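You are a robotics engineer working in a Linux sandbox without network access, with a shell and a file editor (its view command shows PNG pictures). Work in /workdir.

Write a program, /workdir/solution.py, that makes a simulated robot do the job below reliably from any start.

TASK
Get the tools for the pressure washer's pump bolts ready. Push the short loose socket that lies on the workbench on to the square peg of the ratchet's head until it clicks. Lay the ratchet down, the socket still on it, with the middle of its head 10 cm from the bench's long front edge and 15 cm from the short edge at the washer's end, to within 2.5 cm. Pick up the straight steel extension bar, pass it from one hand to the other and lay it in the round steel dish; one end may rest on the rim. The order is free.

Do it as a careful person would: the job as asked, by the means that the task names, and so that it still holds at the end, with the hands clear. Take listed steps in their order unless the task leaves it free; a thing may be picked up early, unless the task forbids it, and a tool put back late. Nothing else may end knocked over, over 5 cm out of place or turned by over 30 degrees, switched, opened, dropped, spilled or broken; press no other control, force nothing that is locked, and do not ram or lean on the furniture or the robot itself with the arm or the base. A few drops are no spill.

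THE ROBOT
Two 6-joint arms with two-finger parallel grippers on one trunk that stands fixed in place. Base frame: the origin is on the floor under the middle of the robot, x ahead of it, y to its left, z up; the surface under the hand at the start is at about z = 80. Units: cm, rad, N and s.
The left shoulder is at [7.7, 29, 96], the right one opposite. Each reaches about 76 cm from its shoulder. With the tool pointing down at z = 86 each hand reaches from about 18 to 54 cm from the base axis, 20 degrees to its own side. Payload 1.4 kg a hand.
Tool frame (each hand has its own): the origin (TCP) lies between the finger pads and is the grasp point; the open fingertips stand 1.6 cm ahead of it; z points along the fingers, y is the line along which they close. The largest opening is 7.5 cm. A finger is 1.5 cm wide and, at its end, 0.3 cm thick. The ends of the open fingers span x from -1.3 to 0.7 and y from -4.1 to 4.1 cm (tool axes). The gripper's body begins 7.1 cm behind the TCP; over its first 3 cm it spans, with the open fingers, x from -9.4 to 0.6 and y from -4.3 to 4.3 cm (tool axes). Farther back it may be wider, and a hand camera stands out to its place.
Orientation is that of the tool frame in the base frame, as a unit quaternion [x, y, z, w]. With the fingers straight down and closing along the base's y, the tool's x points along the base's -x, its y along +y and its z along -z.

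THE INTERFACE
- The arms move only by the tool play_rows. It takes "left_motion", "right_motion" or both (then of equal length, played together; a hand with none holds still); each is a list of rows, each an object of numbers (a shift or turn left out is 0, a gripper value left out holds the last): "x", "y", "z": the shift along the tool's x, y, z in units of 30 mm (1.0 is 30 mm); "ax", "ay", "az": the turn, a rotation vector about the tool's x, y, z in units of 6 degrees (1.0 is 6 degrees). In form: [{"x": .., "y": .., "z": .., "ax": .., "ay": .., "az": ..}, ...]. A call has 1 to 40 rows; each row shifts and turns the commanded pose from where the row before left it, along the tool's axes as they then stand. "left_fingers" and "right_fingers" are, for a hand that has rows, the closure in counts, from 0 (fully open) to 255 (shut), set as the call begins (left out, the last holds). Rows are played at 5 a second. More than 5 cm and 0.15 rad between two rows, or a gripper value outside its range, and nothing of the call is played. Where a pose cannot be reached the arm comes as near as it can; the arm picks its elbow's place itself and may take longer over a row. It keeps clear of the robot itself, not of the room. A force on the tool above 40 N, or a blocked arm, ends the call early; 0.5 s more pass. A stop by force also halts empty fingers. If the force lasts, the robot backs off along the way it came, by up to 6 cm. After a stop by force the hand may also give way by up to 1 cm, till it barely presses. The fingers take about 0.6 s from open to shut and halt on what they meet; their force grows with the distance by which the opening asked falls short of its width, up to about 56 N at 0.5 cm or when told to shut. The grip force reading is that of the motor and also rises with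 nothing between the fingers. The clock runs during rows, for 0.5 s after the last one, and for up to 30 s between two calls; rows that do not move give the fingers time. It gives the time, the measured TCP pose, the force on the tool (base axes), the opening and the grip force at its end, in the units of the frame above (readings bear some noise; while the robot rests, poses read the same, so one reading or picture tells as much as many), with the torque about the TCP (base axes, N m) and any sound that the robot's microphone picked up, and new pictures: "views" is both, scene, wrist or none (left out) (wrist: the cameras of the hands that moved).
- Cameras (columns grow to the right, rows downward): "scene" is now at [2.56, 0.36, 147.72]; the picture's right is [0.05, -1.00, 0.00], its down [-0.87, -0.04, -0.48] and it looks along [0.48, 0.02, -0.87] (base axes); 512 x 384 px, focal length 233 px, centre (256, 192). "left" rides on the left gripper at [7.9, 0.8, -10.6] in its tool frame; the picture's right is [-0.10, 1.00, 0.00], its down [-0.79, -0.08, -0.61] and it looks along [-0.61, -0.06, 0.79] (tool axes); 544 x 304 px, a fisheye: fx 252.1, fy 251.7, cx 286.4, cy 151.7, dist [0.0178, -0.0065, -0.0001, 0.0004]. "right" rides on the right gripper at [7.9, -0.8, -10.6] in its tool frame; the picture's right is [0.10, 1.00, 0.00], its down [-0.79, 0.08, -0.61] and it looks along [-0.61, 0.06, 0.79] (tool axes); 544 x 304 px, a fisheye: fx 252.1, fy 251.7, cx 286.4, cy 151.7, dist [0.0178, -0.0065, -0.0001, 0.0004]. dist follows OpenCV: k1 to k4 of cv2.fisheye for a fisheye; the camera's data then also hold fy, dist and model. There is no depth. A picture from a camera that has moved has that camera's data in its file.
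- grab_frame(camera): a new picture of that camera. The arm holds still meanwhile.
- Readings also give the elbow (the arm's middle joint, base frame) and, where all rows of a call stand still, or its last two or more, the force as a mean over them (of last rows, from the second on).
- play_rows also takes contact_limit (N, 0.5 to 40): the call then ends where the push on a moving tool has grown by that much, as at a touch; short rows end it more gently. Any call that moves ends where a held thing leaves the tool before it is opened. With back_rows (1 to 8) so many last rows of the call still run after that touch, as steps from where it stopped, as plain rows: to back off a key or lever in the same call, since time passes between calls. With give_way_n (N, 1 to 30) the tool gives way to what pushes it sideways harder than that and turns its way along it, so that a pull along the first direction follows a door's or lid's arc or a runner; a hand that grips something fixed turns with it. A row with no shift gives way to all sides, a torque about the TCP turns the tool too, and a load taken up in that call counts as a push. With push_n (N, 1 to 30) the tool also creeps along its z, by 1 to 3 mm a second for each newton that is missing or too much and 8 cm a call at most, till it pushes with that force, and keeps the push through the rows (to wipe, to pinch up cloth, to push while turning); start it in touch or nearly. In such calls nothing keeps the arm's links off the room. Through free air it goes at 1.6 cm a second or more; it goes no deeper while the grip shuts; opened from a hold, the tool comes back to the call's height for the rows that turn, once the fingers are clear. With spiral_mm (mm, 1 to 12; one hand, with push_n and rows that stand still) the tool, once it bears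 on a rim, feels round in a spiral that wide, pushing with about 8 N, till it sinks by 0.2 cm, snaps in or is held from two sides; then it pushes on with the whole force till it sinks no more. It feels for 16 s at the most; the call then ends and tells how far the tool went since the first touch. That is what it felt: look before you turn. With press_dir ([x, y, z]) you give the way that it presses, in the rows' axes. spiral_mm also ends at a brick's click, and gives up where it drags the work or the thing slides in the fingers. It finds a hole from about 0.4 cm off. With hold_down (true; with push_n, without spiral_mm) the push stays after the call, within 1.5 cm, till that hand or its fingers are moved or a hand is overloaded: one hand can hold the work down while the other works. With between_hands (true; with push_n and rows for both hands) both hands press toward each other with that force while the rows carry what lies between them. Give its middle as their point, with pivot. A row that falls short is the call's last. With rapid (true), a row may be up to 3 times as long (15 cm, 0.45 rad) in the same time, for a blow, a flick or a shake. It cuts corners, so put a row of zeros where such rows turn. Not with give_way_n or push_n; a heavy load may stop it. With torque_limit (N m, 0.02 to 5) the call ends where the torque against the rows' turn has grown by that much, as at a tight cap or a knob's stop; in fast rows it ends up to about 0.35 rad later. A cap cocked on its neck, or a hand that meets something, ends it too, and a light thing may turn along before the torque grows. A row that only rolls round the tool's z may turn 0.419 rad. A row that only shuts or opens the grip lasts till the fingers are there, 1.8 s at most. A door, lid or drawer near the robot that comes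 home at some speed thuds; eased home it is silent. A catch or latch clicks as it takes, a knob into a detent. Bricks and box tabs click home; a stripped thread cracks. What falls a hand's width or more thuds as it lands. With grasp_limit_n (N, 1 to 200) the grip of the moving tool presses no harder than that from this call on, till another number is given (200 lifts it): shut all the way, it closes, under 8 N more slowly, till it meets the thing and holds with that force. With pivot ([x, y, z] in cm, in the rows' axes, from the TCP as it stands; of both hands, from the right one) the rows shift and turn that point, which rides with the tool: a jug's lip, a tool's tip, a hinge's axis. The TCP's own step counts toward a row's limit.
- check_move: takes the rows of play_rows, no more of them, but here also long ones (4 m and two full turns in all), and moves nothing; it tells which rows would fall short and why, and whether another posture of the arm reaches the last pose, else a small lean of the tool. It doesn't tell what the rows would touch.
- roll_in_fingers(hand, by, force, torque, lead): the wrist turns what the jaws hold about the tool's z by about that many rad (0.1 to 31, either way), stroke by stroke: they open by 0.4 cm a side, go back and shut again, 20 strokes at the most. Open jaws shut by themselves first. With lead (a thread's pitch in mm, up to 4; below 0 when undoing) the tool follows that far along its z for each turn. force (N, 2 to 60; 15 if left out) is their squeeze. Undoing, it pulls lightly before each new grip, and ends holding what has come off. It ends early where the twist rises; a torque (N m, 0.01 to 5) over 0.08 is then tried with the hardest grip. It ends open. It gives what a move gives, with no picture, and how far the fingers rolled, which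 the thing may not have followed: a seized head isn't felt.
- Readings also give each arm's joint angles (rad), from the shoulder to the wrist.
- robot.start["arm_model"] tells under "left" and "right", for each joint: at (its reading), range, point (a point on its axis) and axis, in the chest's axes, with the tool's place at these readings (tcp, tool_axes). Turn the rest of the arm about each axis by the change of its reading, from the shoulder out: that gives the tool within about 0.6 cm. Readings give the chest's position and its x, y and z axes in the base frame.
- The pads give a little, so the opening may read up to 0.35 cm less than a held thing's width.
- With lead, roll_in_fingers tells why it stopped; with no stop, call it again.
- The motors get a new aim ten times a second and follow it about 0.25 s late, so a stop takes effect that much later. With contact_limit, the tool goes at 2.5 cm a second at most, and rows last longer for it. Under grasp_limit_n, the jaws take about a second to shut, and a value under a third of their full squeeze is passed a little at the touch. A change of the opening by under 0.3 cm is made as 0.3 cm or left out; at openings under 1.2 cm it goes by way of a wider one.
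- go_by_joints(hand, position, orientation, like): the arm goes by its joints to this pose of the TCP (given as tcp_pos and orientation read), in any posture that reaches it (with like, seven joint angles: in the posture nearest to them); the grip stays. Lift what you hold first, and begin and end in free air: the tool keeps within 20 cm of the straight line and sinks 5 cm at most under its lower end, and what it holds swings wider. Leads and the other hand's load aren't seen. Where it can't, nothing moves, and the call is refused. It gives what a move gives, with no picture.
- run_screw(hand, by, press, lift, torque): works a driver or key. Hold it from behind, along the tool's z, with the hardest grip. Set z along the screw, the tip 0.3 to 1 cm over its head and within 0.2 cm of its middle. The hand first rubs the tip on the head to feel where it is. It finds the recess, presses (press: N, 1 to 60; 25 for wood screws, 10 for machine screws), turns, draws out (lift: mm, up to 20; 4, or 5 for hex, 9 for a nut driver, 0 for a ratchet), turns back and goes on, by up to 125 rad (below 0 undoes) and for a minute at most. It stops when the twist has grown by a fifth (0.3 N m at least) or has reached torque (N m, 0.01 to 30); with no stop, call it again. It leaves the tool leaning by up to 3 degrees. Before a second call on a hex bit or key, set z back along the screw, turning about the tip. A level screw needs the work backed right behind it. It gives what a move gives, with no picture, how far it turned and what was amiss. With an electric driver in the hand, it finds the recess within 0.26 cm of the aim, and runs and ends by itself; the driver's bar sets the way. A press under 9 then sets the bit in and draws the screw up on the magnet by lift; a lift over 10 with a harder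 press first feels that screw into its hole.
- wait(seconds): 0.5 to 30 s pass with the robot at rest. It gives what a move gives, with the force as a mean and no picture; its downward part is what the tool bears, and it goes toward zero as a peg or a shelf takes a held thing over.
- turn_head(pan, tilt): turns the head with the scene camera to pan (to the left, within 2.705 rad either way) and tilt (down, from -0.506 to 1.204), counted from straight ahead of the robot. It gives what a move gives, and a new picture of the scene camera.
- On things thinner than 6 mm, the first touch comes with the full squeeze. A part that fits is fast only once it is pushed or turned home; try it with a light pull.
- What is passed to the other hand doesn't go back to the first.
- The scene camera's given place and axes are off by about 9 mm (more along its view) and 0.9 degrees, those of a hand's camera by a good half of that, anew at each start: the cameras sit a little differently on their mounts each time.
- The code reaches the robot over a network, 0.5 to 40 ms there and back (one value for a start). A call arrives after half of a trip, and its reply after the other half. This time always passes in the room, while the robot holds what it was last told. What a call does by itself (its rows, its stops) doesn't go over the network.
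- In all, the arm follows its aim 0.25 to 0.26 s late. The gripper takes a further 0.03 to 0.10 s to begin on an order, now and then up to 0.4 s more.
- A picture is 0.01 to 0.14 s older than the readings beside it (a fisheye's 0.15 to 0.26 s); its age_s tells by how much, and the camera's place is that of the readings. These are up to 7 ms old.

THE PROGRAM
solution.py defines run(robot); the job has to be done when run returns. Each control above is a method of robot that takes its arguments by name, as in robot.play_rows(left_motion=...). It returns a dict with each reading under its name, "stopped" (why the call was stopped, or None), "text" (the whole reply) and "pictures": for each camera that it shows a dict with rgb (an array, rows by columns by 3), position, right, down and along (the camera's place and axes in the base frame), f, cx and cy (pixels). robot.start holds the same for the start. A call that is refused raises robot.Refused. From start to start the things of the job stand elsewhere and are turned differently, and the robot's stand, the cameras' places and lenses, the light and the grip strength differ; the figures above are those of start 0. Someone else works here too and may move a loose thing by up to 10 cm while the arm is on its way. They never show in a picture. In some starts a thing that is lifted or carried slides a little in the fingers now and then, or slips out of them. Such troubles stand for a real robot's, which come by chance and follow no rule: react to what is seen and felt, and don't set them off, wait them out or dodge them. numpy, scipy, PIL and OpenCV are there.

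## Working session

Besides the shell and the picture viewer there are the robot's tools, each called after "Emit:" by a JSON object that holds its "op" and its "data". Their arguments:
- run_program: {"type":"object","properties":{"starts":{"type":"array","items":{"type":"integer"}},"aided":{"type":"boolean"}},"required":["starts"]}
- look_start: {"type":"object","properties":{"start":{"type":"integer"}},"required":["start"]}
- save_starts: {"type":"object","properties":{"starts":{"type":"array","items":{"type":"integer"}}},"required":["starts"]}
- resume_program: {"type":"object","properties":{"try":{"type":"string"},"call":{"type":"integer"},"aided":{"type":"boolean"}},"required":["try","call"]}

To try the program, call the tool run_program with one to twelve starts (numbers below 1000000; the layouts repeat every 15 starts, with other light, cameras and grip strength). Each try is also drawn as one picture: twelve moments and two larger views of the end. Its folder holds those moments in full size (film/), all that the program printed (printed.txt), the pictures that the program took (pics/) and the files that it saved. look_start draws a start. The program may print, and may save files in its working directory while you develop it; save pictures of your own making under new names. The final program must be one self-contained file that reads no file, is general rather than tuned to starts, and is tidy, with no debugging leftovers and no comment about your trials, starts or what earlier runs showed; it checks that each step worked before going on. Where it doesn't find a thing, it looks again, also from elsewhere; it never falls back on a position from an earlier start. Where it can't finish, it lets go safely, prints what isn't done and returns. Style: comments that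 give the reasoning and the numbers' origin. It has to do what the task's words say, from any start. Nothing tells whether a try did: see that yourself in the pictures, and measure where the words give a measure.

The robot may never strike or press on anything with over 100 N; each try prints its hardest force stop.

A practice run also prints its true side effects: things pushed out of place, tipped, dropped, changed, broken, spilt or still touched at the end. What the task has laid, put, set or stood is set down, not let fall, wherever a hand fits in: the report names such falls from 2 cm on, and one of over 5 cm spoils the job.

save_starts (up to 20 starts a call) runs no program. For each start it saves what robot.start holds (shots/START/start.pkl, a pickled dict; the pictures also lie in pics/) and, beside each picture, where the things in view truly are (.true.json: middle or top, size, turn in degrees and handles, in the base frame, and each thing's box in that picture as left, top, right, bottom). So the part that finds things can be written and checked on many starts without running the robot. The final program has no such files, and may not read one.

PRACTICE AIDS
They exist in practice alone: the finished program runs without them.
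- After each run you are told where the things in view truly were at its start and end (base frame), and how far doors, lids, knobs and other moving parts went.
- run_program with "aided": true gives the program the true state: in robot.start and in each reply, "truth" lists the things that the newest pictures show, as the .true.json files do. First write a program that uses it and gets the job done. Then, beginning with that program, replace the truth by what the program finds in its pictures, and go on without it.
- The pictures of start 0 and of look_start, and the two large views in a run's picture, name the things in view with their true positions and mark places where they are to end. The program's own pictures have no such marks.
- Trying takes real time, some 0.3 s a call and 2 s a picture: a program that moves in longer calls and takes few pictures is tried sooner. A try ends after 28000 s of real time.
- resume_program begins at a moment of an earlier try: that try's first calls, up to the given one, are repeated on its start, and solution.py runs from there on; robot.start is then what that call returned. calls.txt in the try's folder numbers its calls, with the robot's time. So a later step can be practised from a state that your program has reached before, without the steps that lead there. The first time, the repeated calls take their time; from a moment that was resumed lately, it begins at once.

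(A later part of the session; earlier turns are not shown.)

```bash
cd /workdir; ls runs/002_start0 runs/002_start0/pics; cat runs/002_start0/printed.txt | cut -c1-400; cat runs/002_start0/calls.txt | cut -c1-300
```

```text
runs/002_start0:
calls.txt
film
film.png
pics
printed.txt
solution.py

runs/002_start0/pics:
000_left.json
000_left.png
000_right.json
000_right.png
000_scene.json
000_scene.png
001_left.json
001_left.png
002_right.json
002_right.png
003_right.json
003_right.png
004_right.json
004_right.png
006_right.json
006_right.png
007_right.json
007_right.png
008_right.json
008_right.png
009_right.json
009_right.png
011_right.json
011_right.png
012_right.json
012_right.png
013_left.json
013_left.png
014_left.json
014_left.png
016_left.json
016_left.png
017_left.json
017_left.png
017_scene.json
017_scene.png
018_scene.json
018_scene.png
/workdir/runs/002_start0 3.13.15 (main, Aug  5 2026, 12:25:43) [GCC 15.3.0]
[{'name': 'ratchet', 'centre': [46.1, 7.4, 81.6], 'size': [19.8, 3.3, 2.9], 'yaw': -90.0, 'tilt': 23, 'foot_top_z': [79.4, 83.7]}, {'name': 'workbench', 'top': [68.2, -47.4, 80.0], 'size': [147.3, 81.5], 'yaw': -90.0}, {'name': 'extension bar', 'centre': [31.8, -18.8, 80.7], 'size': [1.8, 1.7, 15.0], 'yaw': -91.0, 'tilt': 91, 'foot_top_z': [79.4, 82.1]}, {'name': 'steel parts dish', 'centre': [49.
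left cmd [ 32.  25. 100.] err [ 0.1  -0.11 -0.18] [0.57 0.11 0.34] [0.2, -1.5, -0.1] None 1.6
clock: 1.6
left_tcp_pos: [32.1, 24.89, 99.82]
left_orientation: [-0.003, 1.0, 0.005, -0.001]
left_contact_force: [0.2, -1.5, -0.1]
left_moment: [0.01, -0.04, 0.0]
left_finger_gap: 7.5
left_grip_force: 0.1
left_joint angles: [0.171, 0.145, 0.0, 1.597, 1.401, 1.581, 0.176]
left_elbow: [11.71, 29.01, 122.08]
right_tcp_pos: [30.58, -13.1, 99.65]
right_orientation: [-0.002, 1.0, 0.003, 0.001]
right_contact_force: [-0.1, -1.2, -0.7]
right_moment: [0.0, 0.02, 0.02]
right_finger_gap: 7.5
right_grip_force: 0.1
right_joint angles: [0.525, 0.241, 0.0, 1.489, 1.407, 1.566, 0.522]
right_elbow: [13.2, -25.81, 121.6]
left joints allow a turn about the tool's z of: [2.269, -1.92]
chest position: [0.02, 0.01, 96.0]
chest axes: [[1.0, 0.0, 0.0], [0.0, 1.0, 0.0], [0.0, 0.0, 1.0]]
head pan, tilt: [0.051, 1.065]
dict_keys(['stopped', 'text', 'clock', 'left_tcp_pos', 'left_orientation', 'left_contact_force', 'left_moment', 'left_finger_gap', 'left_grip_force', 'left_joint angles', 'left_elbow', 'right_tcp_pos', 'right_orientation', 'right_contact_force', 'right_moment', 'right_finger_gap', 'right_grip_force', 'right_joint angles', 'right_elbow', "left joints allow a turn about the tool's z of", 'chest posi
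right cmd [44. -1. 95.] err [-5.03 -4.75  1.96] [ 0.8  -0.46  0.34] [-6.4, -4.3, -3.1] None 3.3
right cmd [44. -1. 88.] err [-5.03 -4.7   1.47] [0.11 0.34 0.34] [4.6, 2.9, 1.0] None 4.4
right cmd [35.  0. 88.] err [-5.05 -4.64  1.4 ] [0.11 0.46 0.34] [4.6, 4.2, 0.8] None 5.7
right cmd [33.  0. 86.] err [-5.04 -4.58  1.4 ] [0.11 0.46 0.34] [6.2, 5.1, -0.6] None 6.6
right cmd [35.  0. 88.] err [-5.61 -4.64  1.27] [ 0.76 -7.23  0.12] [-5.2, -2.1, -0.8] None 8.3
right cmd [44.  0. 88.] err [-14.43  -4.7    1.22] [ 0.83 -7.23 -0.02] [-5.9, -2.5, -1.4] None 9.1
right cmd [ 33. -18.  92.] err [-14.78  -4.37  -0.53] [ 0.92 -6.65 -0.57] [-0.6, 1.6, 2.3] None 11.4
right cmd [ 33. -18.  86.] err [-14.33  -4.43   1.74] [ 0.92 -6.65 -0.57] [1.3, 0.1, 1.7] None 12.5
right cmd [ 30. -30. 100.] err [-11.33   7.56 -12.26] [ 0.92 -6.65 -0.57] [-0.9, 0.4, 1.2] None 13.2
left cmd [46.  7. 95.] err [-3.22  4.54  1.35] [ 0.   -0.57 -0.11] [-9.3, 4.4, -3.9] None 15.3
left cmd [46.  0. 88.] err [-3.27  4.45  1.52] [-0.11 -0.46 -0.11] [-11.3, 6.8, -2.7] None 16.7
left cmd [46. 10. 88.] err [-3.44  4.32  0.58] [0.46 0.57 0.34] [8.8, -4.1, -0.1] None 18.0
left cmd [ 30.  30. 100.] err [-3.15  4.5   0.93] [0.57 0.   0.23] [3.4, -1.0, 2.3] None 20.9
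clock: 22.0
left_tcp_pos: [26.84, 34.5, 100.93]
left_orientation: [-0.002, 1.0, 0.005, 0.0]
left_contact_force: [3.1, -0.2, -0.1]
left_moment: [0.03, 0.0, 0.04]
left_finger_gap: 7.5
left_grip_force: 0.1
left_joint angles: [-0.171, -0.056, 0.0, 1.765, 1.433, 1.581, -0.168]
left_elbow: [6.51, 30.09, 122.38]
right_tcp_pos: [18.64, -22.46, 87.71]
right_orientation: [0.005, 0.998, 0.007, 0.058]
right_contact_force: [-0.9, 1.4, 1.1]
right_moment: [0.01, 0.04, -0.01]
right_finger_gap: 7.5
right_grip_force: 0.1
right_joint angles: [0.447, -0.382, 0.0, 2.534, 0.881, 1.607, 0.456]
right_elbow: [-1.09, -33.42, 120.52]
chest position: [0.02, 0.01, 96.0]
chest axes: [[1.0, 0.0, 0.0], [0.0, 1.0, 0.0], [0.0, 0.0, 1.0]]
head pan, tilt: [0.002, 1.0]
1 1.6 s play_rows
2 3.3 s play_rows
3 4.4 s play_rows
4 5.7 s play_rows
5 6.6 s play_rows
6 8.3 s play_rows
7 9.1 s play_rows
8 11.4 s play_rows
9 12.5 s play_rows
10 13.2 s play_rows
11 15.3 s play_rows
12 16.7 s play_rows
13 18.0 s play_rows
14 20.9 s play_rows
15 22.0 s turn_head
```

View /workdir/runs/002_start0/film.png

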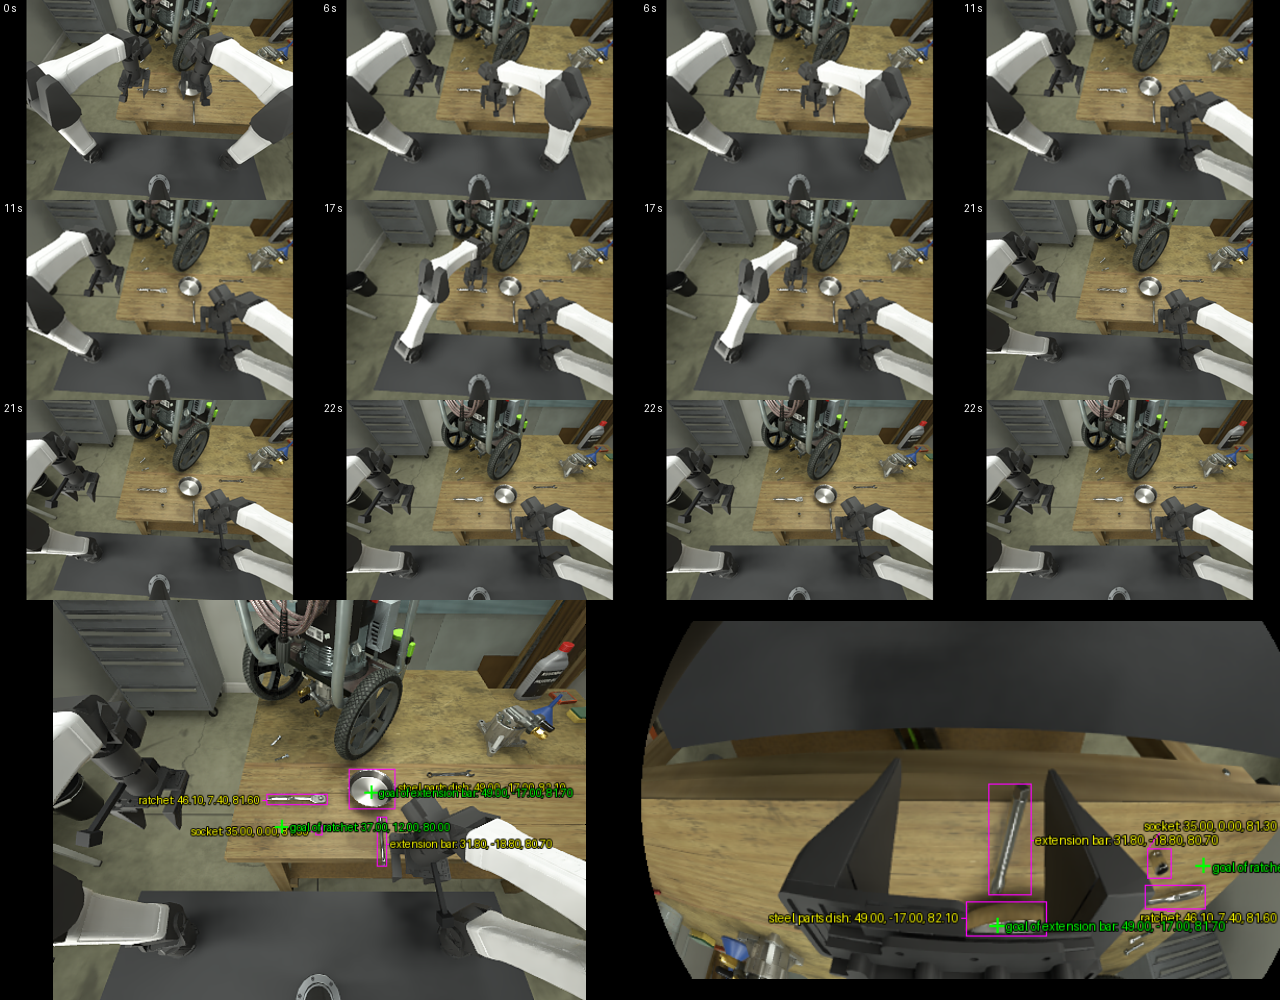

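```bash
cd /workdir; mkdir -p dev; cat > dev/mont.py <<'EOF'
import sys
from PIL import Image, ImageDraw
def mont(files,out,cols=3,scale=1.0,rot=True,crop=None):
    ims=[]
    for f in files:
        im=Image.open(f).convert('RGB')
        if rot and 'scene' not in f and ('left' in f or 'right' in f): im=im.rotate(180)
        if crop: im=im.crop(crop)
        im=im.resize((int(im.width*scale),int(im.height*scale)),Image.LANCZOS)
        ImageDraw.Draw(im).text((3,3),f.split('/')[-1],fill=(255,255,0))
        ims.append(im)
    w=max(i.width for i in ims);h=max(i.height for i in ims)
    W=Image.new('RGB',(w*cols,h*((len(ims)+cols-1)//cols)))
    for i,im in enumerate(ims): W.paste(im,(w*(i%cols),h*(i//cols)))
    W.save(out)
if __name__=='__main__':
    mont(sys.argv[4:],sys.argv[1],int(sys.argv[2]),float(sys.argv[3]))
EOF
P=runs/002_start0/pics; python3 dev/mont.py /tmp/m0.png 2 1.5 $P/003_right.png $P/004_right.png $P/006_right.png $P/013_left.png $P/014_left.png $P/016_left.png
```

```text
(no output)
```

View /tmp/m0.png

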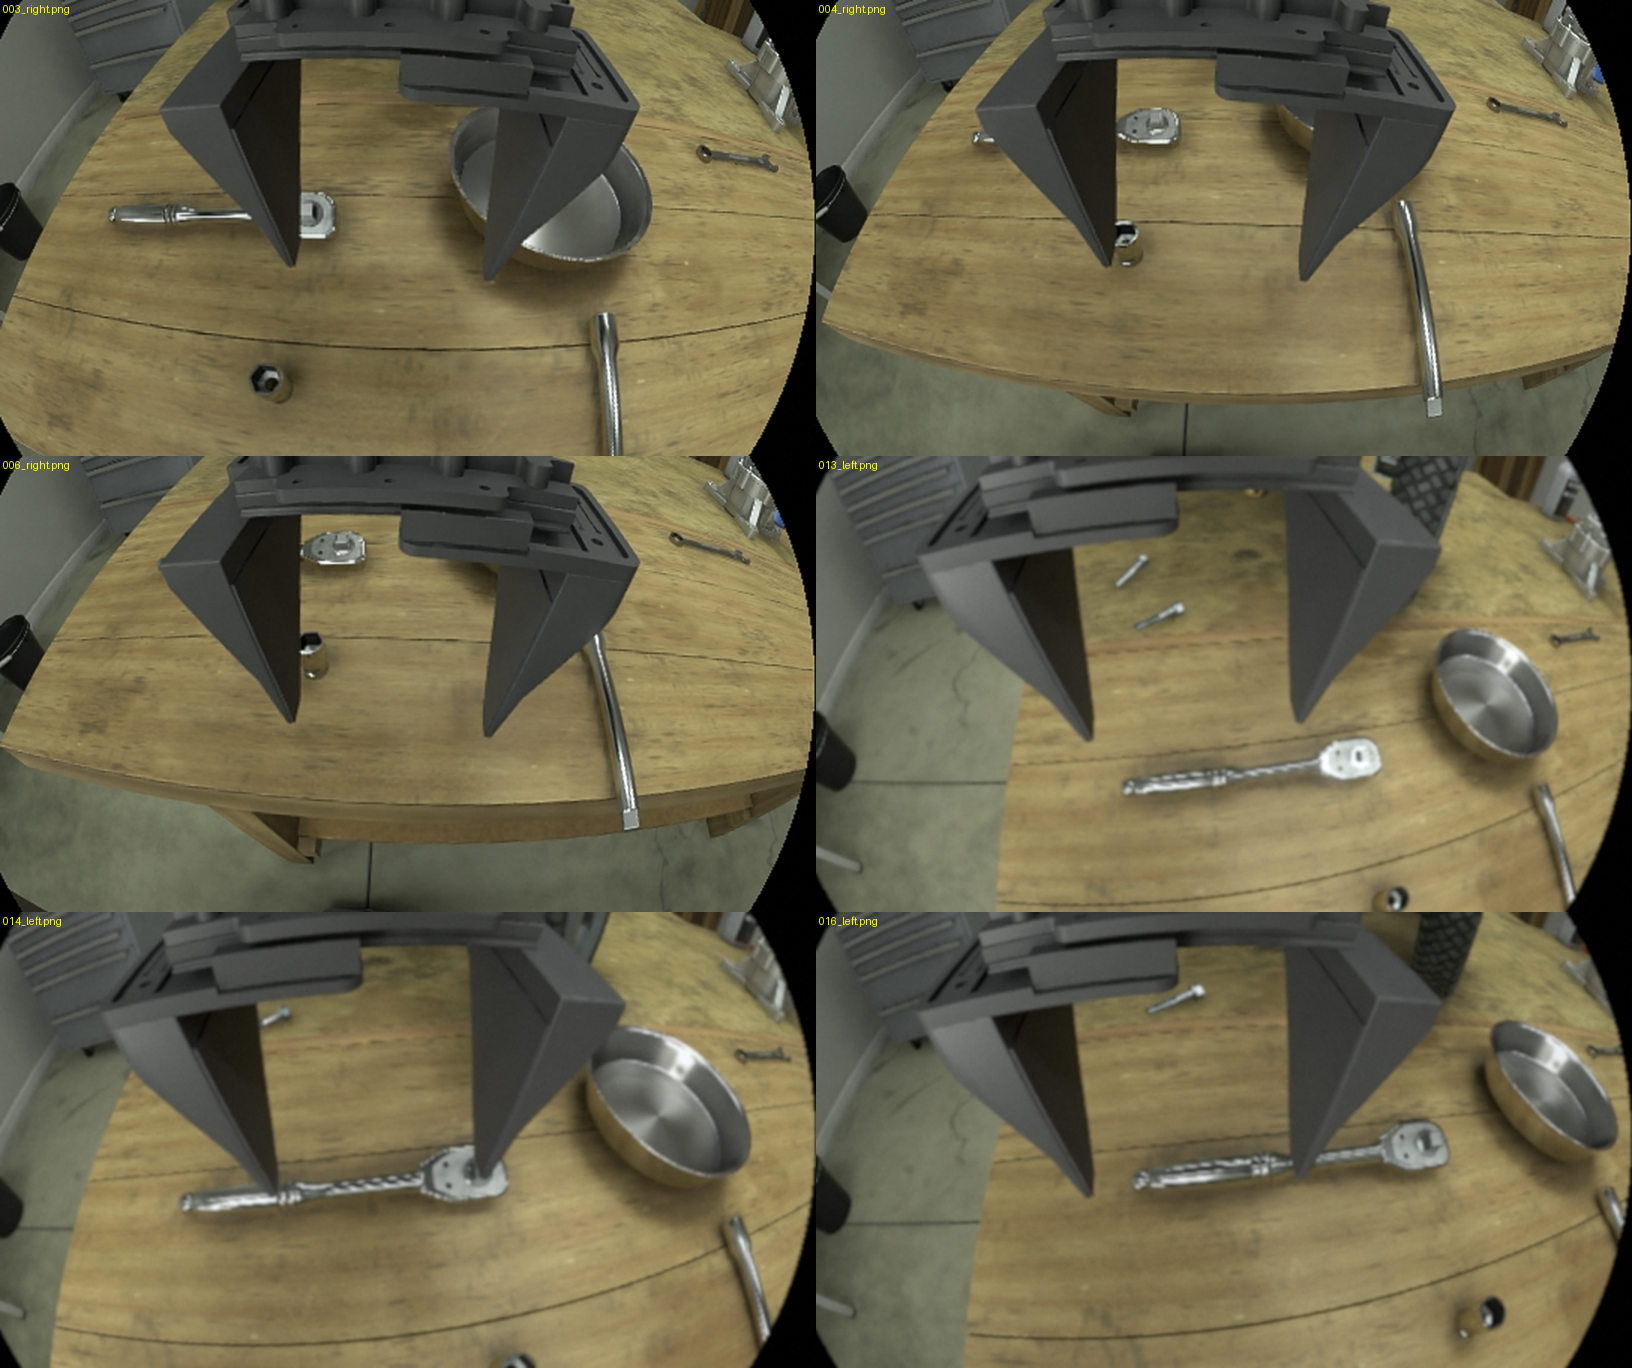

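```bash
cd /workdir; cat > dev/kin.py <<'EOF'
import numpy as np
from scipy.spatial.transform import Rotation as Rot
def rodr(a,t):
    K=np.array([[0,-a[2],a[1]],[a[2],0,-a[0]],[-a[1],a[0],0]])
    return np.eye(3)+np.sin(t)*K+(1-np.cos(t))*K@K
def rotvec(R): return Rot.from_matrix(R).as_rotvec()
def rmat(v): return Rot.from_rotvec(v).as_matrix()
class Kin:
    def __init__(s,start,h):
        m=start['arm_model'][h]; k=[0,1,3,4,5,6]
        C=np.array(start['chest axes']).T; c=np.array(start['chest position'])
        s.q0=np.array(m['at'])[k]; s.rng=np.array(m['range'])[k]
        s.pt=np.array(m['point'])[k]@C.T+c; s.ax=np.array(m['axis'])[k]@C.T
        s.ax/=np.linalg.norm(s.ax,axis=1)[:,None]
        s.p0=C@np.array(m['tcp'])+c; s.R0=Rot.from_matrix(C@np.array(m['tool_axes']).T).as_matrix()
    def fk(s,q,full=False):
        R=np.eye(3);t=np.zeros(3);P=[];A=[]
        for i in range(6):
            P.append(R@s.pt[i]+t);A.append(R@s.ax[i])
            Q=rodr(s.ax[i],q[i]-s.q0[i]); t=t+R@(s.pt[i]-Q@s.pt[i]); R=R@Q
        p=R@s.p0+t; R=R@s.R0
        if full: return p,R,np.array(P),np.array(A)
        return p,R
    def ik(s,p,R,q=None,it=60,margin=0.0):
        q=s.q0.copy() if q is None else np.array(q,float)
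        for _ in range(it):
            pp,RR,P,A=s.fk(q,True)
            e=np.r_[p-pp,20*rotvec(R@RR.T)]
            if np.linalg.norm(e)<1e-3: break
            J=np.vstack([np.cross(A,pp-P).T,20*A.T])
            d=np.linalg.solve(J.T@J+0.3*np.eye(6),J.T@e)
            d*=min(1,0.3/np.abs(d).max())
            q=np.clip(q+d,s.rng[:,0]+margin,s.rng[:,1]-margin)
        return q,np.linalg.norm(e)
def frame(z,y):
    z=np.array(z,float);z/=np.linalg.norm(z);y=np.array(y,float);y-=z*(y@z);y/=np.linalg.norm(y)
    return np.c_[np.cross(y,z),y,z]
DOWN=np.diag([-1.,1,-1])
def Rx(d): return rmat([np.radians(d),0,0])
def Ry(d): return rmat([0,np.radians(d),0])
def Rz(d): return rmat([0,0,np.radians(d)])
EOF
cat > /tmp/t.py <<'EOF'
import sys; sys.path.insert(0,'/workdir/dev')
from kin import *
import pickle
s=pickle.load(open('/workdir/shots/0/start.pkl','rb'))
L=Kin(s,'left');Rr=Kin(s,'right')
np.set_printoptions(precision=2,suppress=True,linewidth=200)
print(L.fk([-0.171, -0.056, 1.765, 1.433, 1.581, -0.168]))
print(Rr.fk([0.447, -0.382, 2.534, 0.881, 1.607, 0.456]))
print('left picks bar; pitch(rows) x roll(cols): elbow angle or residual')
for p in ([38,-23.8,81],[33,-23.8,81],[28,-13.8,81]):
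  for yaw in (0,180):
    print(p,yaw)
    for pitch in (-30,-15,0,15,30,45,60):
        out=[]
        for roll in (0,10,20,30,40):
            R=Rx(-roll)@Ry(-pitch)@Rz(yaw)@DOWN
            q0=L.q0.copy(); q0[0]=1.0; q0[5]=1 if yaw==0 else -2
            q,e=L.ik(np.array(p,float),R,q0)
            out.append(f'e{q[2]:.2f}/{q[5]:5.2f}' if e<0.1 else f'  --{e:4.1f}-- ')
        print('  ',pitch,out)
EOF
python3 /tmp/t.py
```

```text
(array([ 26.83,  34.52, 100.9 ]), array([[-1.  , -0.  , -0.  ],
       [-0.  ,  1.  ,  0.01],
       [ 0.  ,  0.01, -1.  ]]))
(array([ 18.6 , -22.48,  87.69]), array([[-0.99,  0.01,  0.11],
       [ 0.01,  1.  ,  0.01],
       [-0.11,  0.02, -0.99]]))
left picks bar; pitch(rows) x roll(cols): elbow angle or residual
[38, -23.8, 81] 0
   -30 ['  --13.5-- ', '  --12.8-- ', '  --12.0-- ', '  -- 9.8-- ', '  -- 7.3-- ']
   -15 ['  --12.1-- ', '  --10.8-- ', '  -- 8.2-- ', '  -- 5.3-- ', '  -- 3.3-- ']
   0 ['  --10.5-- ', '  -- 7.5-- ', '  -- 4.4-- ', '  -- 1.7-- ', 'e0.64/ 1.00']
   15 ['  -- 7.7-- ', '  -- 4.4-- ', '  -- 1.3-- ', 'e0.79/ 1.05', 'e1.13/ 1.09']
   30 ['  -- 4.9-- ', '  -- 1.5-- ', 'e0.74/ 1.06', 'e1.12/ 1.10', 'e1.36/ 1.14']
   45 ['  -- 2.2-- ', 'e0.57/ 1.04', 'e1.03/ 1.07', 'e1.29/ 1.11', 'e1.48/ 1.17']
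   60 ['e0.24/ 0.94', 'e0.90/ 0.98', 'e1.17/ 1.03', 'e1.36/ 1.09', 'e1.50/ 1.15']
[38, -23.8, 81] 180
   -30 ['  -- 9.3-- ', '  -- 8.2-- ', '  -- 8.6-- ', '  -- 7.5-- ', '  -- 7.1-- ']
   -15 ['  -- 7.7-- ', '  -- 6.8-- ', '  -- 4.1-- ', '  -- 2.5-- ', '  -- 2.2-- ']
   0 ['  -- 6.6-- ', '  -- 3.3-- ', '  -- 0.2-- ', 'e0.96/-2.05', 'e1.26/-2.03']
   15 ['  -- 3.9-- ', '  -- 1.1-- ', 'e0.84/-1.99', 'e1.18/-1.97', 'e1.41/-1.94']
   30 ['  -- 2.2-- ', 'e0.57/-1.97', 'e1.00/-1.95', 'e1.26/-1.93', 'e1.44/-1.89']
   45 ['  -- 0.8-- ', 'e0.77/-1.98', 'e1.05/-1.95', 'e1.23/-1.92', 'e1.37/-1.87']
   60 ['  -- 0.6-- ', 'e0.84/-2.05', 'e1.00/-2.01', 'e1.12/-1.96', 'e1.21/-1.90']
[33, -23.8, 81] 0
   -30 ['  --11.1-- ', '  --10.2-- ', '  -- 8.9-- ', '  -- 6.3-- ', '  -- 4.7-- ']
   -15 ['  -- 9.6-- ', '  -- 8.1-- ', '  -- 5.1-- ', '  -- 2.7-- ', '  -- 0.2-- ']
   0 ['  -- 8.3-- ', '  -- 5.0-- ', '  -- 1.7-- ', 'e0.67/ 1.03', 'e1.06/ 1.06']
   15 ['  -- 5.7-- ', '  -- 2.2-- ', 'e0.66/ 1.09', 'e1.10/ 1.11', 'e1.36/ 1.15']
   30 ['  -- 3.3-- ', 'e0.32/ 1.12', 'e1.01/ 1.14', 'e1.31/ 1.16', 'e1.53/ 1.20']
   45 ['  -- 1.2-- ', 'e0.82/ 1.13', 'e1.18/ 1.15', 'e1.42/ 1.19', 'e1.60/ 1.23']
   60 ['e0.58/ 1.07', 'e1.01/ 1.09', 'e1.27/ 1.13', 'e1.45/ 1.17', 'e1.60/ 1.22']
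[33, -23.8, 81] 180
   -30 ['  -- 7.3-- ', '  -- 5.6-- ', '  -- 5.8-- ', '  -- 4.8-- ', '  -- 4.8-- ']
   -15 ['  -- 5.6-- ', '  -- 4.0-- ', '  -- 1.2-- ', '  -- 0.8-- ', '  -- 0.5-- ']
   0 ['  -- 4.7-- ', '  -- 1.2-- ', 'e0.82/-1.99', 'e1.20/-1.98', 'e1.45/-1.95']
   15 ['  -- 2.2-- ', 'e0.54/-1.92', 'e1.05/-1.91', 'e1.34/-1.90', 'e1.55/-1.87']
   30 ['  -- 1.2-- ', 'e0.80/-1.88', 'e1.14/-1.87', 'e1.37/-1.85', 'e1.55/-1.82']
   45 ['e0.32/-1.88', 'e0.89/-1.87', 'e1.14/-1.86', 'e1.32/-1.83', 'e1.46/-1.80']
   60 ['e0.64/-1.94', 'e0.90/-1.92', 'e1.07/-1.89', 'e1.20/-1.86', 'e1.29/-1.82']
[28, -13.8, 81] 0
   -30 ['  -- 4.8-- ', '  -- 2.9-- ', 'e0.45/ 0.73', 'e0.87/ 0.69', 'e1.10/ 0.66']
   -15 ['  -- 1.7-- ', 'e0.75/ 0.91', 'e1.10/ 0.88', 'e1.34/ 0.87', 'e1.53/ 0.87']
   0 ['e0.75/ 1.03', 'e1.15/ 1.01', 'e1.42/ 0.99', 'e1.63/ 1.00', 'e1.81/ 1.02']
   15 ['e1.09/ 1.09', 'e1.39/ 1.08', 'e1.64/ 1.08', 'e1.84/ 1.10', 'e2.01/ 1.13']
   30 ['e1.30/ 1.14', 'e1.57/ 1.14', 'e1.79/ 1.14', 'e1.98/ 1.16', 'e2.14/ 1.20']
   45 ['e1.46/ 1.16', 'e1.69/ 1.17', 'e1.89/ 1.18', 'e2.05/ 1.21', 'e2.19/ 1.25']
   60 ['e1.58/ 1.15', 'e1.77/ 1.16', 'e1.93/ 1.19', 'e2.06/ 1.22', 'e2.17/ 1.26']
[28, -13.8, 81] 180
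   -30 ['  -- 4.1-- ', '  -- 3.6-- ', '  -- 4.6-- ', '  -- 5.5-- ', '  -- 6.0-- ']
   -15 ['e0.90/-2.05', '  -- 0.5-- ', '  -- 1.0-- ', '  -- 1.2-- ', '  -- 1.1-- ']
   0 ['e1.17/-1.95', 'e1.46/-1.97', 'e1.70/-1.98', 'e1.91/-1.98', 'e2.08/-1.96']
   15 ['e1.35/-1.88', 'e1.60/-1.89', 'e1.81/-1.89', 'e2.00/-1.88', 'e2.15/-1.85']
   30 ['e1.47/-1.82', 'e1.68/-1.83', 'e1.86/-1.82', 'e2.01/-1.81', 'e2.14/-1.79']
   45 ['e1.53/-1.80', 'e1.70/-1.79', 'e1.84/-1.79', 'e1.96/-1.77', 'e2.06/-1.75']
   60 ['e1.56/-1.81', 'e1.68/-1.80', 'e1.78/-1.79', 'e1.86/-1.77', 'e1.93/-1.74']
```

```bash
cd /workdir; cat > dev/lib.py <<'EOF'
import numpy as np, pickle, os, sys
from kin import *
np.set_printoptions(precision=2,suppress=True,linewidth=200)
class Log:
    """records every call and reply"""
    def __init__(s,robot):
        s.r=robot; s.start=robot.start; s.Refused=robot.Refused; s.n=0
        s.f=open('log.pkl','wb'); pickle.dump(('start',{},robot.start),s.f); s.f.flush()
    def __getattr__(s,name):
        def call(**k):
            out=getattr(s.r,name)(**k); s.n+=1
            pickle.dump((name,k,out),s.f); s.f.flush()
            return out
        return call
def load(d):
    out=[]
    with open(d+'/log.pkl','rb') as f:
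        while True:
            try: out.append(pickle.load(f))
            except EOFError: return out
def pose(r,h): return np.array(r[h+'_tcp_pos'],float), Rot.from_quat(r[h+'_orientation']).as_matrix()
def rows_to(p0,R0,p1,R1,step=2.5,astep=0.12,n=None):
    d=p1-p0; rv=rotvec(R0.T@R1)
    n=n or max(1,int(np.ceil(max(np.linalg.norm(d)/step,np.linalg.norm(rv)/astep))))
    rows=[];R=R0
    for i in range(n):
        s=R.T@(d/n)/3; a=rv/n/np.radians(6)
        rows.append(dict(zip(('x','y','z','ax','ay','az'),map(float,np.r_[s,a]))))
        R=R@rmat(rv/n)
    return rows
def extra(r):
    return ' | '.join(l for l in r['text'].split('\n') if not l.startswith(('left_','right_','clock','chest','head pan','left joints','right joints')))
class Bot:
    def __init__(s,robot):
        s.robot=Log(robot); s.r=robot.start
        s.cmd={h:pose(s.r,h) for h in ('left','right')}
        s.truth={t['name']:t for t in s.r.get('truth',[])}
    def upd(s,r):
        s.r=r
        for t in r.get('truth',[]): s.truth[t['name']]=t
    def report(s,h,tag=''):
        r=s.r;p,R=s.cmd[h];q,Q=pose(r,h)
        print(f"#{s.robot.n}",tag,h,'at',q,'err',q-p,np.degrees(rotvec(Q@R.T)),'F',r[h+'_contact_force'],'gap',r[h+'_finger_gap'],r['stopped'] or '',extra(r))
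    def go(s,h,p,R,views=None,step=2.5,astep=0.12,hold=0,**k):
        p=np.array(p,float)
        rows=rows_to(*s.cmd[h],p,R,step,astep)+[{}]*hold
        if views: k['views']=views
        s.upd(s.robot.play_rows(**{h+'_motion':rows},**k))
        s.cmd[h]=(p,R); s.report(h)
        q,Q=pose(s.r,h)
        if s.r['stopped'] or np.linalg.norm(q-p)>1.5: s.cmd[h]=(q,Q)
        return s.r
    def grip(s,h,c,n=4,**k):
        s.upd(s.robot.play_rows(**{h+'_motion':[{}]*n,h+'_fingers':c},**k)); s.report(h,'grip')
        return s.r
    def snap(s,c):
        r=s.robot.grab_frame(camera=c)
        for t in r.get('truth',[]): s.truth[t['name']]=t
        return r['pictures'][c]
EOF
cat > solution.py <<'EOF'
import sys; sys.path.insert(0,'/workdir/dev')
from lib import *
def run(robot):
    b=Bot(robot)
    print(b.truth)
    b.go('right',[30,-30,100],DOWN)
    for i in range(3): b.go('right',b.cmd['right'][0],DOWN)
    for i in range(6): b.go('right',b.cmd['right'][0]+[0.1,0,0],DOWN)
    for i in range(6): b.go('right',b.cmd['right'][0]+[0,0,-0.1],DOWN)
    for i in range(6): b.go('right',b.cmd['right'][0]+[0,0,0.1],DOWN)
    b.go('left',[30,30,100],DOWN)
    head=np.array([44.9,1.5,82])
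    # side view along the ratchet from the left
    R=Rz(-60)@Ry(-20)@DOWN
    b.go('left',head+[0,0,8],R)
    b.go('left',head+[0,0,3],R,'wrist',hold=2)
    R=Rz(-90)@Ry(-35)@DOWN
    b.go('left',head+[0,0,4],R)
    b.go('left',head+[0,-1,3],R,'wrist',hold=2)
    R=Rz(-90)@Ry(-5)@DOWN
    b.go('left',head+[0,0,4],R)
    b.go('left',head+[0,-3,2],R,'wrist',hold=2)
    b.go('left',head+[-5,10,12],DOWN)
    b.go('left',[30,30,100],DOWN)
    R=Ry(-20)@DOWN
    b.go('right',head+[-2,0,8],R)
    b.go('right',head+[1,0,3],R,'wrist',hold=2)
    b.go('right',head+[3,0,2],R,'wrist',hold=2)
    b.go('right',head+[-4,0,8],R)
    b.go('right',[38,4,87],DOWN,'wrist',hold=2)
    b.go('right',[36,5,84],DOWN,'wrist',hold=2)
    r=b.robot.check_move(right_motion=[dict(x=-10)])
    print(r)
EOF
```

```text
(no output)
```

Emit:
{"op": "run_program", "data": {"starts": [6], "aided": true}}

```text
start 6: the program ran to its end; ended at 47 s after 38 calls; force stops 0; side effects: none; picture: runs/003_start6/film.png
truly, at the start (base frame, cm): ratchet middle [44.9, 9.5, 81.6], turned -90.0 degrees; workbench top [68.2, -42.4, 80.0], turned -90.0 degrees; extension bar middle [31.8, -13.8, 80.7], turned -91.0 degrees; steel parts dish middle [49.0, -12.0, 82.1], turned -90.0 degrees; socket middle [35.0, 5.0, 81.3], turned -90.0 degrees; pump bolt middle [64.5, 18.8, 80.6], turned -138.0 degrees; right washer wheel middle [68.5, -11.4, 95.3], turned to 0.0 degrees (shut 0.0, open 360.0)
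truly, at the end (base frame, cm): ratchet middle [44.9, 9.5, 81.6], turned -90.0 degrees; workbench top [68.2, -42.4, 80.0], turned -90.0 degrees; extension bar middle [31.8, -13.8, 80.7], turned -91.0 degrees; steel parts dish middle [49.0, -12.0, 82.1], turned -90.0 degrees; socket middle [35.0, 5.0, 81.3], turned -90.0 degrees; right washer wheel middle [68.5, -11.4, 95.3], turned to 0.0 degrees (shut 0.0, open 360.0)
truly, parts that move: right washer wheel turns from 0 (shut) to 360 (open) degrees: 0 at the start, 0 to 0 on the way, 0 at the end; old pump inlet nut turns from 0 (shut) to 360 (open) degrees: -0 at the start, -0 to -0 on the way, -0 at the end; right engine lug slides from 0 (shut) to 0 (open) mm: 0 at the start, 0 to 0 on the way, 0 at the end
 F [1.0, -0.9, 0.8] gap 7.5  
#26  left at [44.93  1.49 85.41] err [ 0.03 -0.01 -0.59] [0.44 0.41 0.21] F [1.1, -1.7, -1.0] gap 7.5  
#27  left at [44.93  0.76 85.44] err [0.03 0.26 0.44] [-0.08 -0.15  0.05] F [-2.2, 2.0, 0.0] gap 7.5  
#28  left at [44.7   1.71 85.92] err [-0.2   0.21 -0.08] [-0.02  0.48 -0.1 ] F [-2.7, 2.3, -2.2] gap 7.5  
#29  left at [45.54 -2.11 84.17] err [ 0.64 -0.61  0.17] [-1.81 -1.31 -0.35] F [-4.5, 3.9, -2.3] gap 7.5  
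#30  left at [40.06 11.26 93.62] err [ 0.16 -0.24 -0.38] [-0.11  0.46 -0.46] F [5.8, -2.9, 0.8] gap 7.5  
#31  left at [30.3  30.08 99.97] err [ 0.3   0.08 -0.03] [0.11 0.11 0.  ] F [6.4, -0.9, 2.6] gap 7.5  
#32  right at [42.74  1.42 90.35] err [-0.16 -0.08  0.35] [0.66 0.08 0.23] F [-8.7, -8.1, -2.6] gap 7.5  
#33  right at [45.63  1.49 85.43] err [-0.27 -0.01  0.43] [ 0.13 -0.04 -0.09] F [-3.9, -2.5, -0.3] gap 7.5  
#34  right at [47.83  1.54 84.37] err [-0.07  0.04  0.37] [ 0.38 -0.39 -0.17] F [-4.7, -4.1, -0.8] gap 7.5  
#35  right at [41.03  1.68 89.54] err [ 0.13  0.18 -0.46] [0.32 0.42 0.17] F [7.6, 6.0, -0.1] gap 7.5  
#36  right at [37.97  3.99 87.43] err [-0.03 -0.01  0.43] [ 0.11 -0.57  0.34] F [-4.9, -4.0, -0.8] gap 7.5  
#37  right at [35.98  4.78 83.4 ] err [-0.02 -0.22 -0.6 ] [-0.8   0.34  0.11] F [5.3, 5.3, -0.2] gap 7.5  
{'stopped': None, 'text': 'right hand would fall short: row 1 (row 1: joint 4 at its end (1 is at the shoulder); short by 25.5 cm and 0.0 rad; no clear posture reaches the last pose from here)', 'right hand would fall short': 'row 1 (row 1: joint 4 at its end (1 is at the shoulder); short by 25.5 cm and 0.0 rad; no clear posture reaches the last pose from here)', 'truth': [{'name': 'ratchet', 'centre': [44.9, 9.5, 81.6], 'size': [19.8, 3.3, 2.9], 'yaw': -90.0, 'tilt': 23, 'foot_top_z': [79.4, 83.7]}, {'name': 'workbench', 'top': [68.2, -42.4, 80.0], 'size': [147.3, 81.5], 'yaw': -90.0}, {'name': 'extension bar', 'centre': [31.8, -13.8, 80.7], 'size': [1.8, 1.7, 15.0], 'yaw': -91.0, 'tilt': 91, 'foot_top_z': [79.4, 82.1]}, {'name': 'steel parts dish', 'centre': [49.0, -12.0, 82.1], 'size': [15.0, 14.6, 4.2], 'yaw': -90.0, 'tilt': 0, 'foot_top_z': [80.0, 84.2]}, {'name': 'socket', 'centre': [35.0, 5.0, 81.3], 'size': [2.0, 2.0, 2.7], 'yaw':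 -90.0, 'tilt': 0, 'foot_top_z': [80.0, 82.7]}, {'name': 'right washer wheel', 'centre': [68.5, -11.4, 95.3], 'moves': 'turns', 'axis': [-0.7, -0.71, 0.02], 'pivot': [68.5, -11.4, 95.3], 'now': 0.0, 'shut_open': [0.0, 360.0]}], 'pictures': {}}
```

```bash
cd /workdir; sed -n 2,27p runs/003_start6/printed.txt | cut -c1-200; P=runs/003_start6/pics; ls $P/*.png | tr '\n' ' '; python3 dev/mont.py /tmp/m0.png 2 1.5 $(ls $P/*.png | grep -v 000_ | head -6)
```

```text
#1  right at [ 29.9  -30.07  99.82] err [-0.1  -0.07 -0.18] [-0.46  0.11 -0.23] F [-0.7, 1.3, -1.2] gap 7.5  
#2  right at [ 29.91 -30.05  99.82] err [-0.09 -0.05 -0.18] [-0.46  0.11 -0.23] F [-2.2, 0.8, -1.2] gap 7.5  
#3  right at [ 29.91 -30.05  99.82] err [-0.09 -0.05 -0.18] [-0.46  0.11 -0.23] F [-1.8, 0.4, -1.8] gap 7.5  
#4  right at [ 29.91 -30.05  99.83] err [-0.09 -0.05 -0.17] [-0.46  0.11 -0.23] F [-2.3, 0.3, -1.1] gap 7.5  
#5  right at [ 29.99 -30.04  99.88] err [-0.11 -0.04 -0.12] [-0.46  0.   -0.23] F [-3.3, 0.2, -1.9] gap 7.5  
#6  right at [ 30.11 -30.04  99.96] err [-0.09 -0.04 -0.04] [-0.46 -0.11 -0.23] F [-3.0, 0.3, -1.8] gap 7.5  
#7  right at [ 30.19 -30.06  99.92] err [-0.11 -0.06 -0.08] [-0.46 -0.11 -0.23] F [-2.9, 0.7, -2.1] gap 7.5  
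#8  right at [ 30.31 -30.05  99.96] err [-0.09 -0.05 -0.04] [-0.46 -0.11 -0.23] F [-4.1, 0.6, -2.9] gap 7.5  
#9  right at [ 30.35 -30.05  99.93] err [-0.15 -0.05 -0.07] [-0.46  0.   -0.23] F [-2.9, 0.2, -2.1] gap 7.5  
#10  right at [ 30.47 -30.06  99.9 ] err [-0.13 -0.06 -0.1 ] [-0.34  0.11 -0.23] F [-4.0, 0.0, -1.4] gap 7.5  
#11  right at [ 30.47 -30.06  99.89] err [-0.13 -0.06 -0.01] [-0.34  0.11 -0.23] F [-2.8, 0.7, -1.8] gap 7.5  
#12  right at [ 30.49 -30.06  99.89] err [-0.11 -0.06  0.09] [-0.34  0.11 -0.23] F [-2.4, 0.2, -1.3] gap 7.5  
#13  right at [ 30.55 -30.03  99.85] err [-0.05 -0.03  0.15] [-0.34 -0.11 -0.23] F [-0.2, 1.2, 1.6] gap 7.5  
#14  right at [ 30.63 -30.06  99.83] err [ 0.03 -0.06  0.23] [-0.46 -0.34 -0.23] F [0.3, 0.5, 0.9] gap 7.5  
#15  right at [ 30.52 -30.06  99.67] err [-0.08 -0.06  0.17] [-0.34  0.   -0.23] F [2.8, 0.5, 1.5] gap 7.5  
#16  right at [ 30.55 -30.04  99.55] err [-0.05 -0.04  0.15] [-0.34  0.   -0.23] F [0.3, -0.1, 0.5] gap 7.5  
#17  right at [ 30.55 -30.04  99.55] err [-0.05 -0.04  0.05] [-0.34  0.   -0.23] F [0.9, 0.7, 0.9] gap 7.5  
#18  right at [ 30.54 -30.04  99.55] err [-0.06 -0.04 -0.05] [-0.34  0.   -0.23] F [0.3, 1.5, -0.9] gap 7.5  
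#19  right at [ 30.54 -30.04  99.58] err [-0.06 -0.04 -0.12] [-0.34  0.   -0.23] F [-2.8, 0.1, -2.0] gap 7.5  
#20  right at [ 30.56 -30.07  99.7 ] err [-0.04 -0.07 -0.1 ] [-0.34 -0.11 -0.23] F [-2.7, 0.3, -2.4] gap 7.5  
#21  right at [ 30.57 -30.07  99.7 ] err [-0.03 -0.07 -0.2 ] [-0.34 -0.11 -0.23] F [-1.7, 1.1, -1.6] gap 7.5  
#22  right at [ 30.57 -30.06  99.83] err [-0.03 -0.06 -0.17] [-0.34 -0.11 -0.23] F [-3.7, 1.3, -2.1] gap 7.5  
#23  left at [30.21 29.96 99.85] err [ 0.21 -0.04 -0.15] [0.23 0.23 0.  ] F [0.0, -0.6, 0.2] gap 7.5  
#24  left at [44.95  1.87 90.3 ] err [0.05 0.37 0.3 ] [ 0.02 -0.46  0.48] F [-8.9, 5.6, -2.2] gap 7.5  
#25  left at [45.19  1.57 85.57] err [0.29 0.07 0.57] [-0.06 -0.69  0.25] F [1.0, -0.9, 0.8] gap 7.5  
#26  left at [44.93  1.49 85.41] err [ 0.03 -0.01 -0.59] [0.44 0.41 0.21] F [1.1, -1.7, -1.0] gap 7.5  
runs/003_start6/pics/000_left.png runs/003_start6/pics/000_right.png runs/003_start6/pics/000_scene.png runs/003_start6/pics/029_left.png runs/003_start6/pics/031_left.png runs/003_start6/pics/034_left.png runs/003_start6/pics/039_right.png runs/003_start6/pics/041_right.png runs/003_start6/pics/043_right.png runs/003_start6/pics/044_right.png 
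```

View /tmp/m0.png

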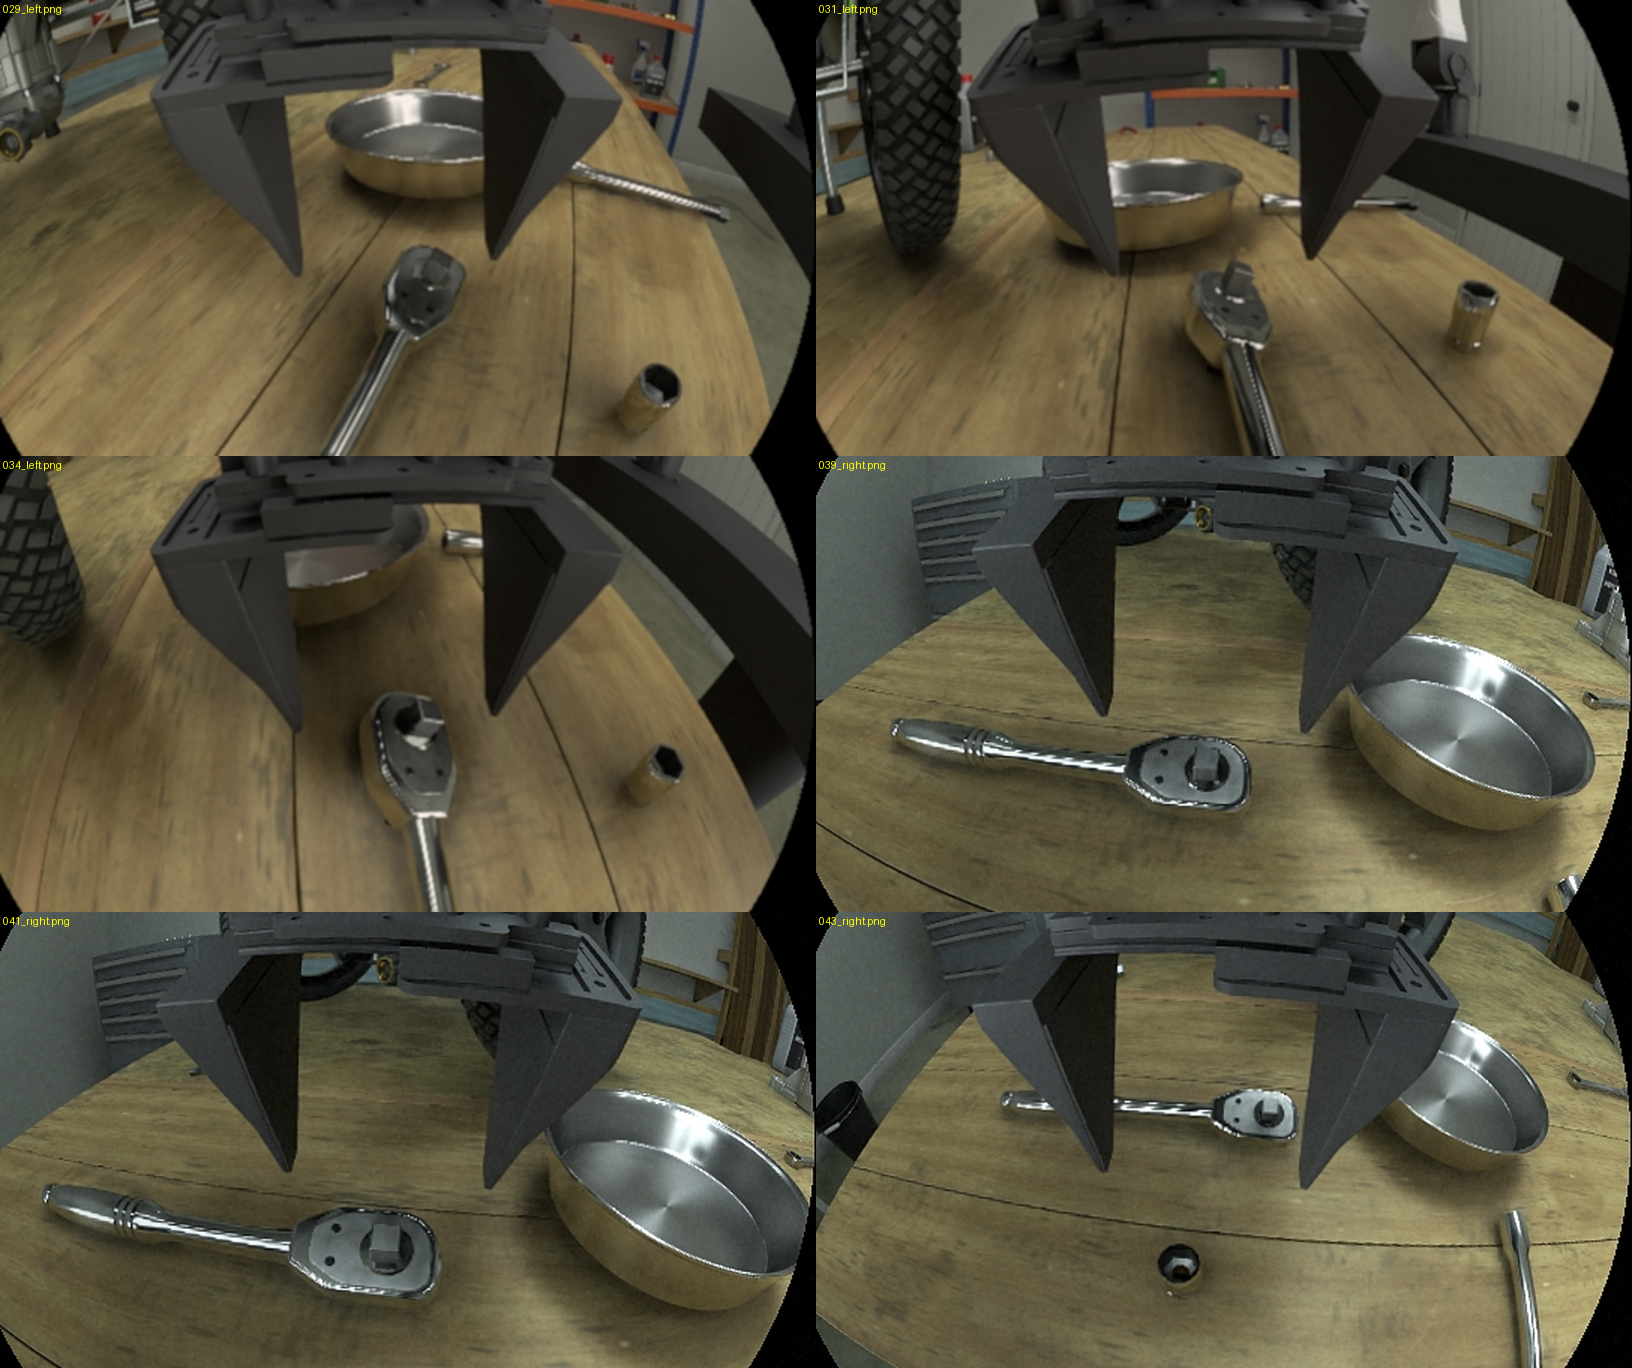

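```bash
cd /workdir; cat > dev/cam.py <<'EOF'
import numpy as np, cv2
from kin import *
class Cam:
    def __init__(s,pic):
        s.rgb=pic['rgb']; s.p=np.array(pic['position'],float)
        s.R=Rot.from_matrix(np.c_[pic['right'],pic['down'],pic['along']]).as_matrix()
        s.f=np.array([pic['f'],pic.get('fy',pic['f'])]); s.c=np.array([pic['cx'],pic['cy']])
        s.k=np.array(pic['dist']) if 'dist' in pic else None
    def moved(s,p,R):
        import copy; c=copy.copy(s); c.p=p; c.R=R; return c
    def pix(s,v):
        if s.k is None: return v[...,:2]/np.maximum(v[...,2:],1e-6)*s.f+s.c
        r=np.hypot(v[...,0],v[...,1])+1e-12; t=np.arctan2(r,v[...,2]); t2=t*t;k=s.k
        d=t*(1+t2*(k[0]+t2*(k[1]+t2*(k[2]+t2*k[3]))))
        return v[...,:2]*(d/r)[...,None]*s.f+s.c
    def proj(s,P): return s.pix((np.asarray(P,float)-s.p)@s.R)
    def local(s,uv):
        m=(np.asarray(uv,float)-s.c)/s.f
        if s.k is None:
            v=np.concatenate([m,np.ones(m.shape[:-1]+(1,))],-1); return v/np.linalg.norm(v,axis=-1,keepdims=True)
        d=np.linalg.norm(m,axis=-1)+1e-12;t=d.copy();k=s.k
        for _ in range(6):
            t2=t*t; t=d/(1+t2*(k[0]+t2*(k[1]+t2*(k[2]+t2*k[3]))))
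        return np.concatenate([m*(np.sin(t)/d)[...,None],np.cos(t)[...,None]],-1)
    def ray(s,uv): return s.local(uv)@s.R.T
    def onplane(s,uv,z=80.):
        d=s.ray(uv); return s.p+d*((z-s.p[2])/d[...,2])[...,None]
    def ortho(s,x0,x1,y0,y1,res=0.1,z=80.,img=None,interp=cv2.INTER_LINEAR):
        X,Y=np.meshgrid(np.arange(x1,x0,-res),np.arange(y1,y0,-res),indexing='ij')
        uv=s.proj(np.stack([X,Y,np.full_like(X,z)],-1)).astype(np.float32)
        return cv2.remap(s.rgb if img is None else img,uv[...,0],uv[...,1],interp)
EOF
cat > /tmp/t.py <<'EOF'
import sys; sys.path.insert(0,'/workdir/dev')
from lib import *; from cam import *
from PIL import Image
L=load('runs/003_start6')
ims=[]
for i,(n,k,r) in enumerate(L):
    for c,p in r.get('pictures',{}).items():
        if i in (0,27,29,33,36) :
            C=Cam(p); im=C.ortho(22,62,-22,36,0.11).copy()
            def px(x,y): return (int((36-y)/0.11),int((62-x)/0.11))
            cv2.circle(im,px(35,5),9,(255,0,0),1); cv2.line(im,px(27.45,31.25),px(27.45,-30),(255,0,0),1); cv2.line(im,px(27.45,31.25),px(70,31.25),(255,0,0),1)
            cv2.line(im,px(44.9,19.4),px(44.9,-.4),(255,0,0),1)
            cv2.putText(im,f'{i} {c}',(5,15),0,0.5,(255,255,0))
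            ims.append(im)
while len(ims)%3: ims.append(ims[0]*0)
Image.fromarray(np.vstack([np.hstack(ims[i:i+3]) for i in range(0,len(ims),3)])).save('/tmp/m0.png')
EOF
python3 /tmp/t.py
```

```text
(no output)
```

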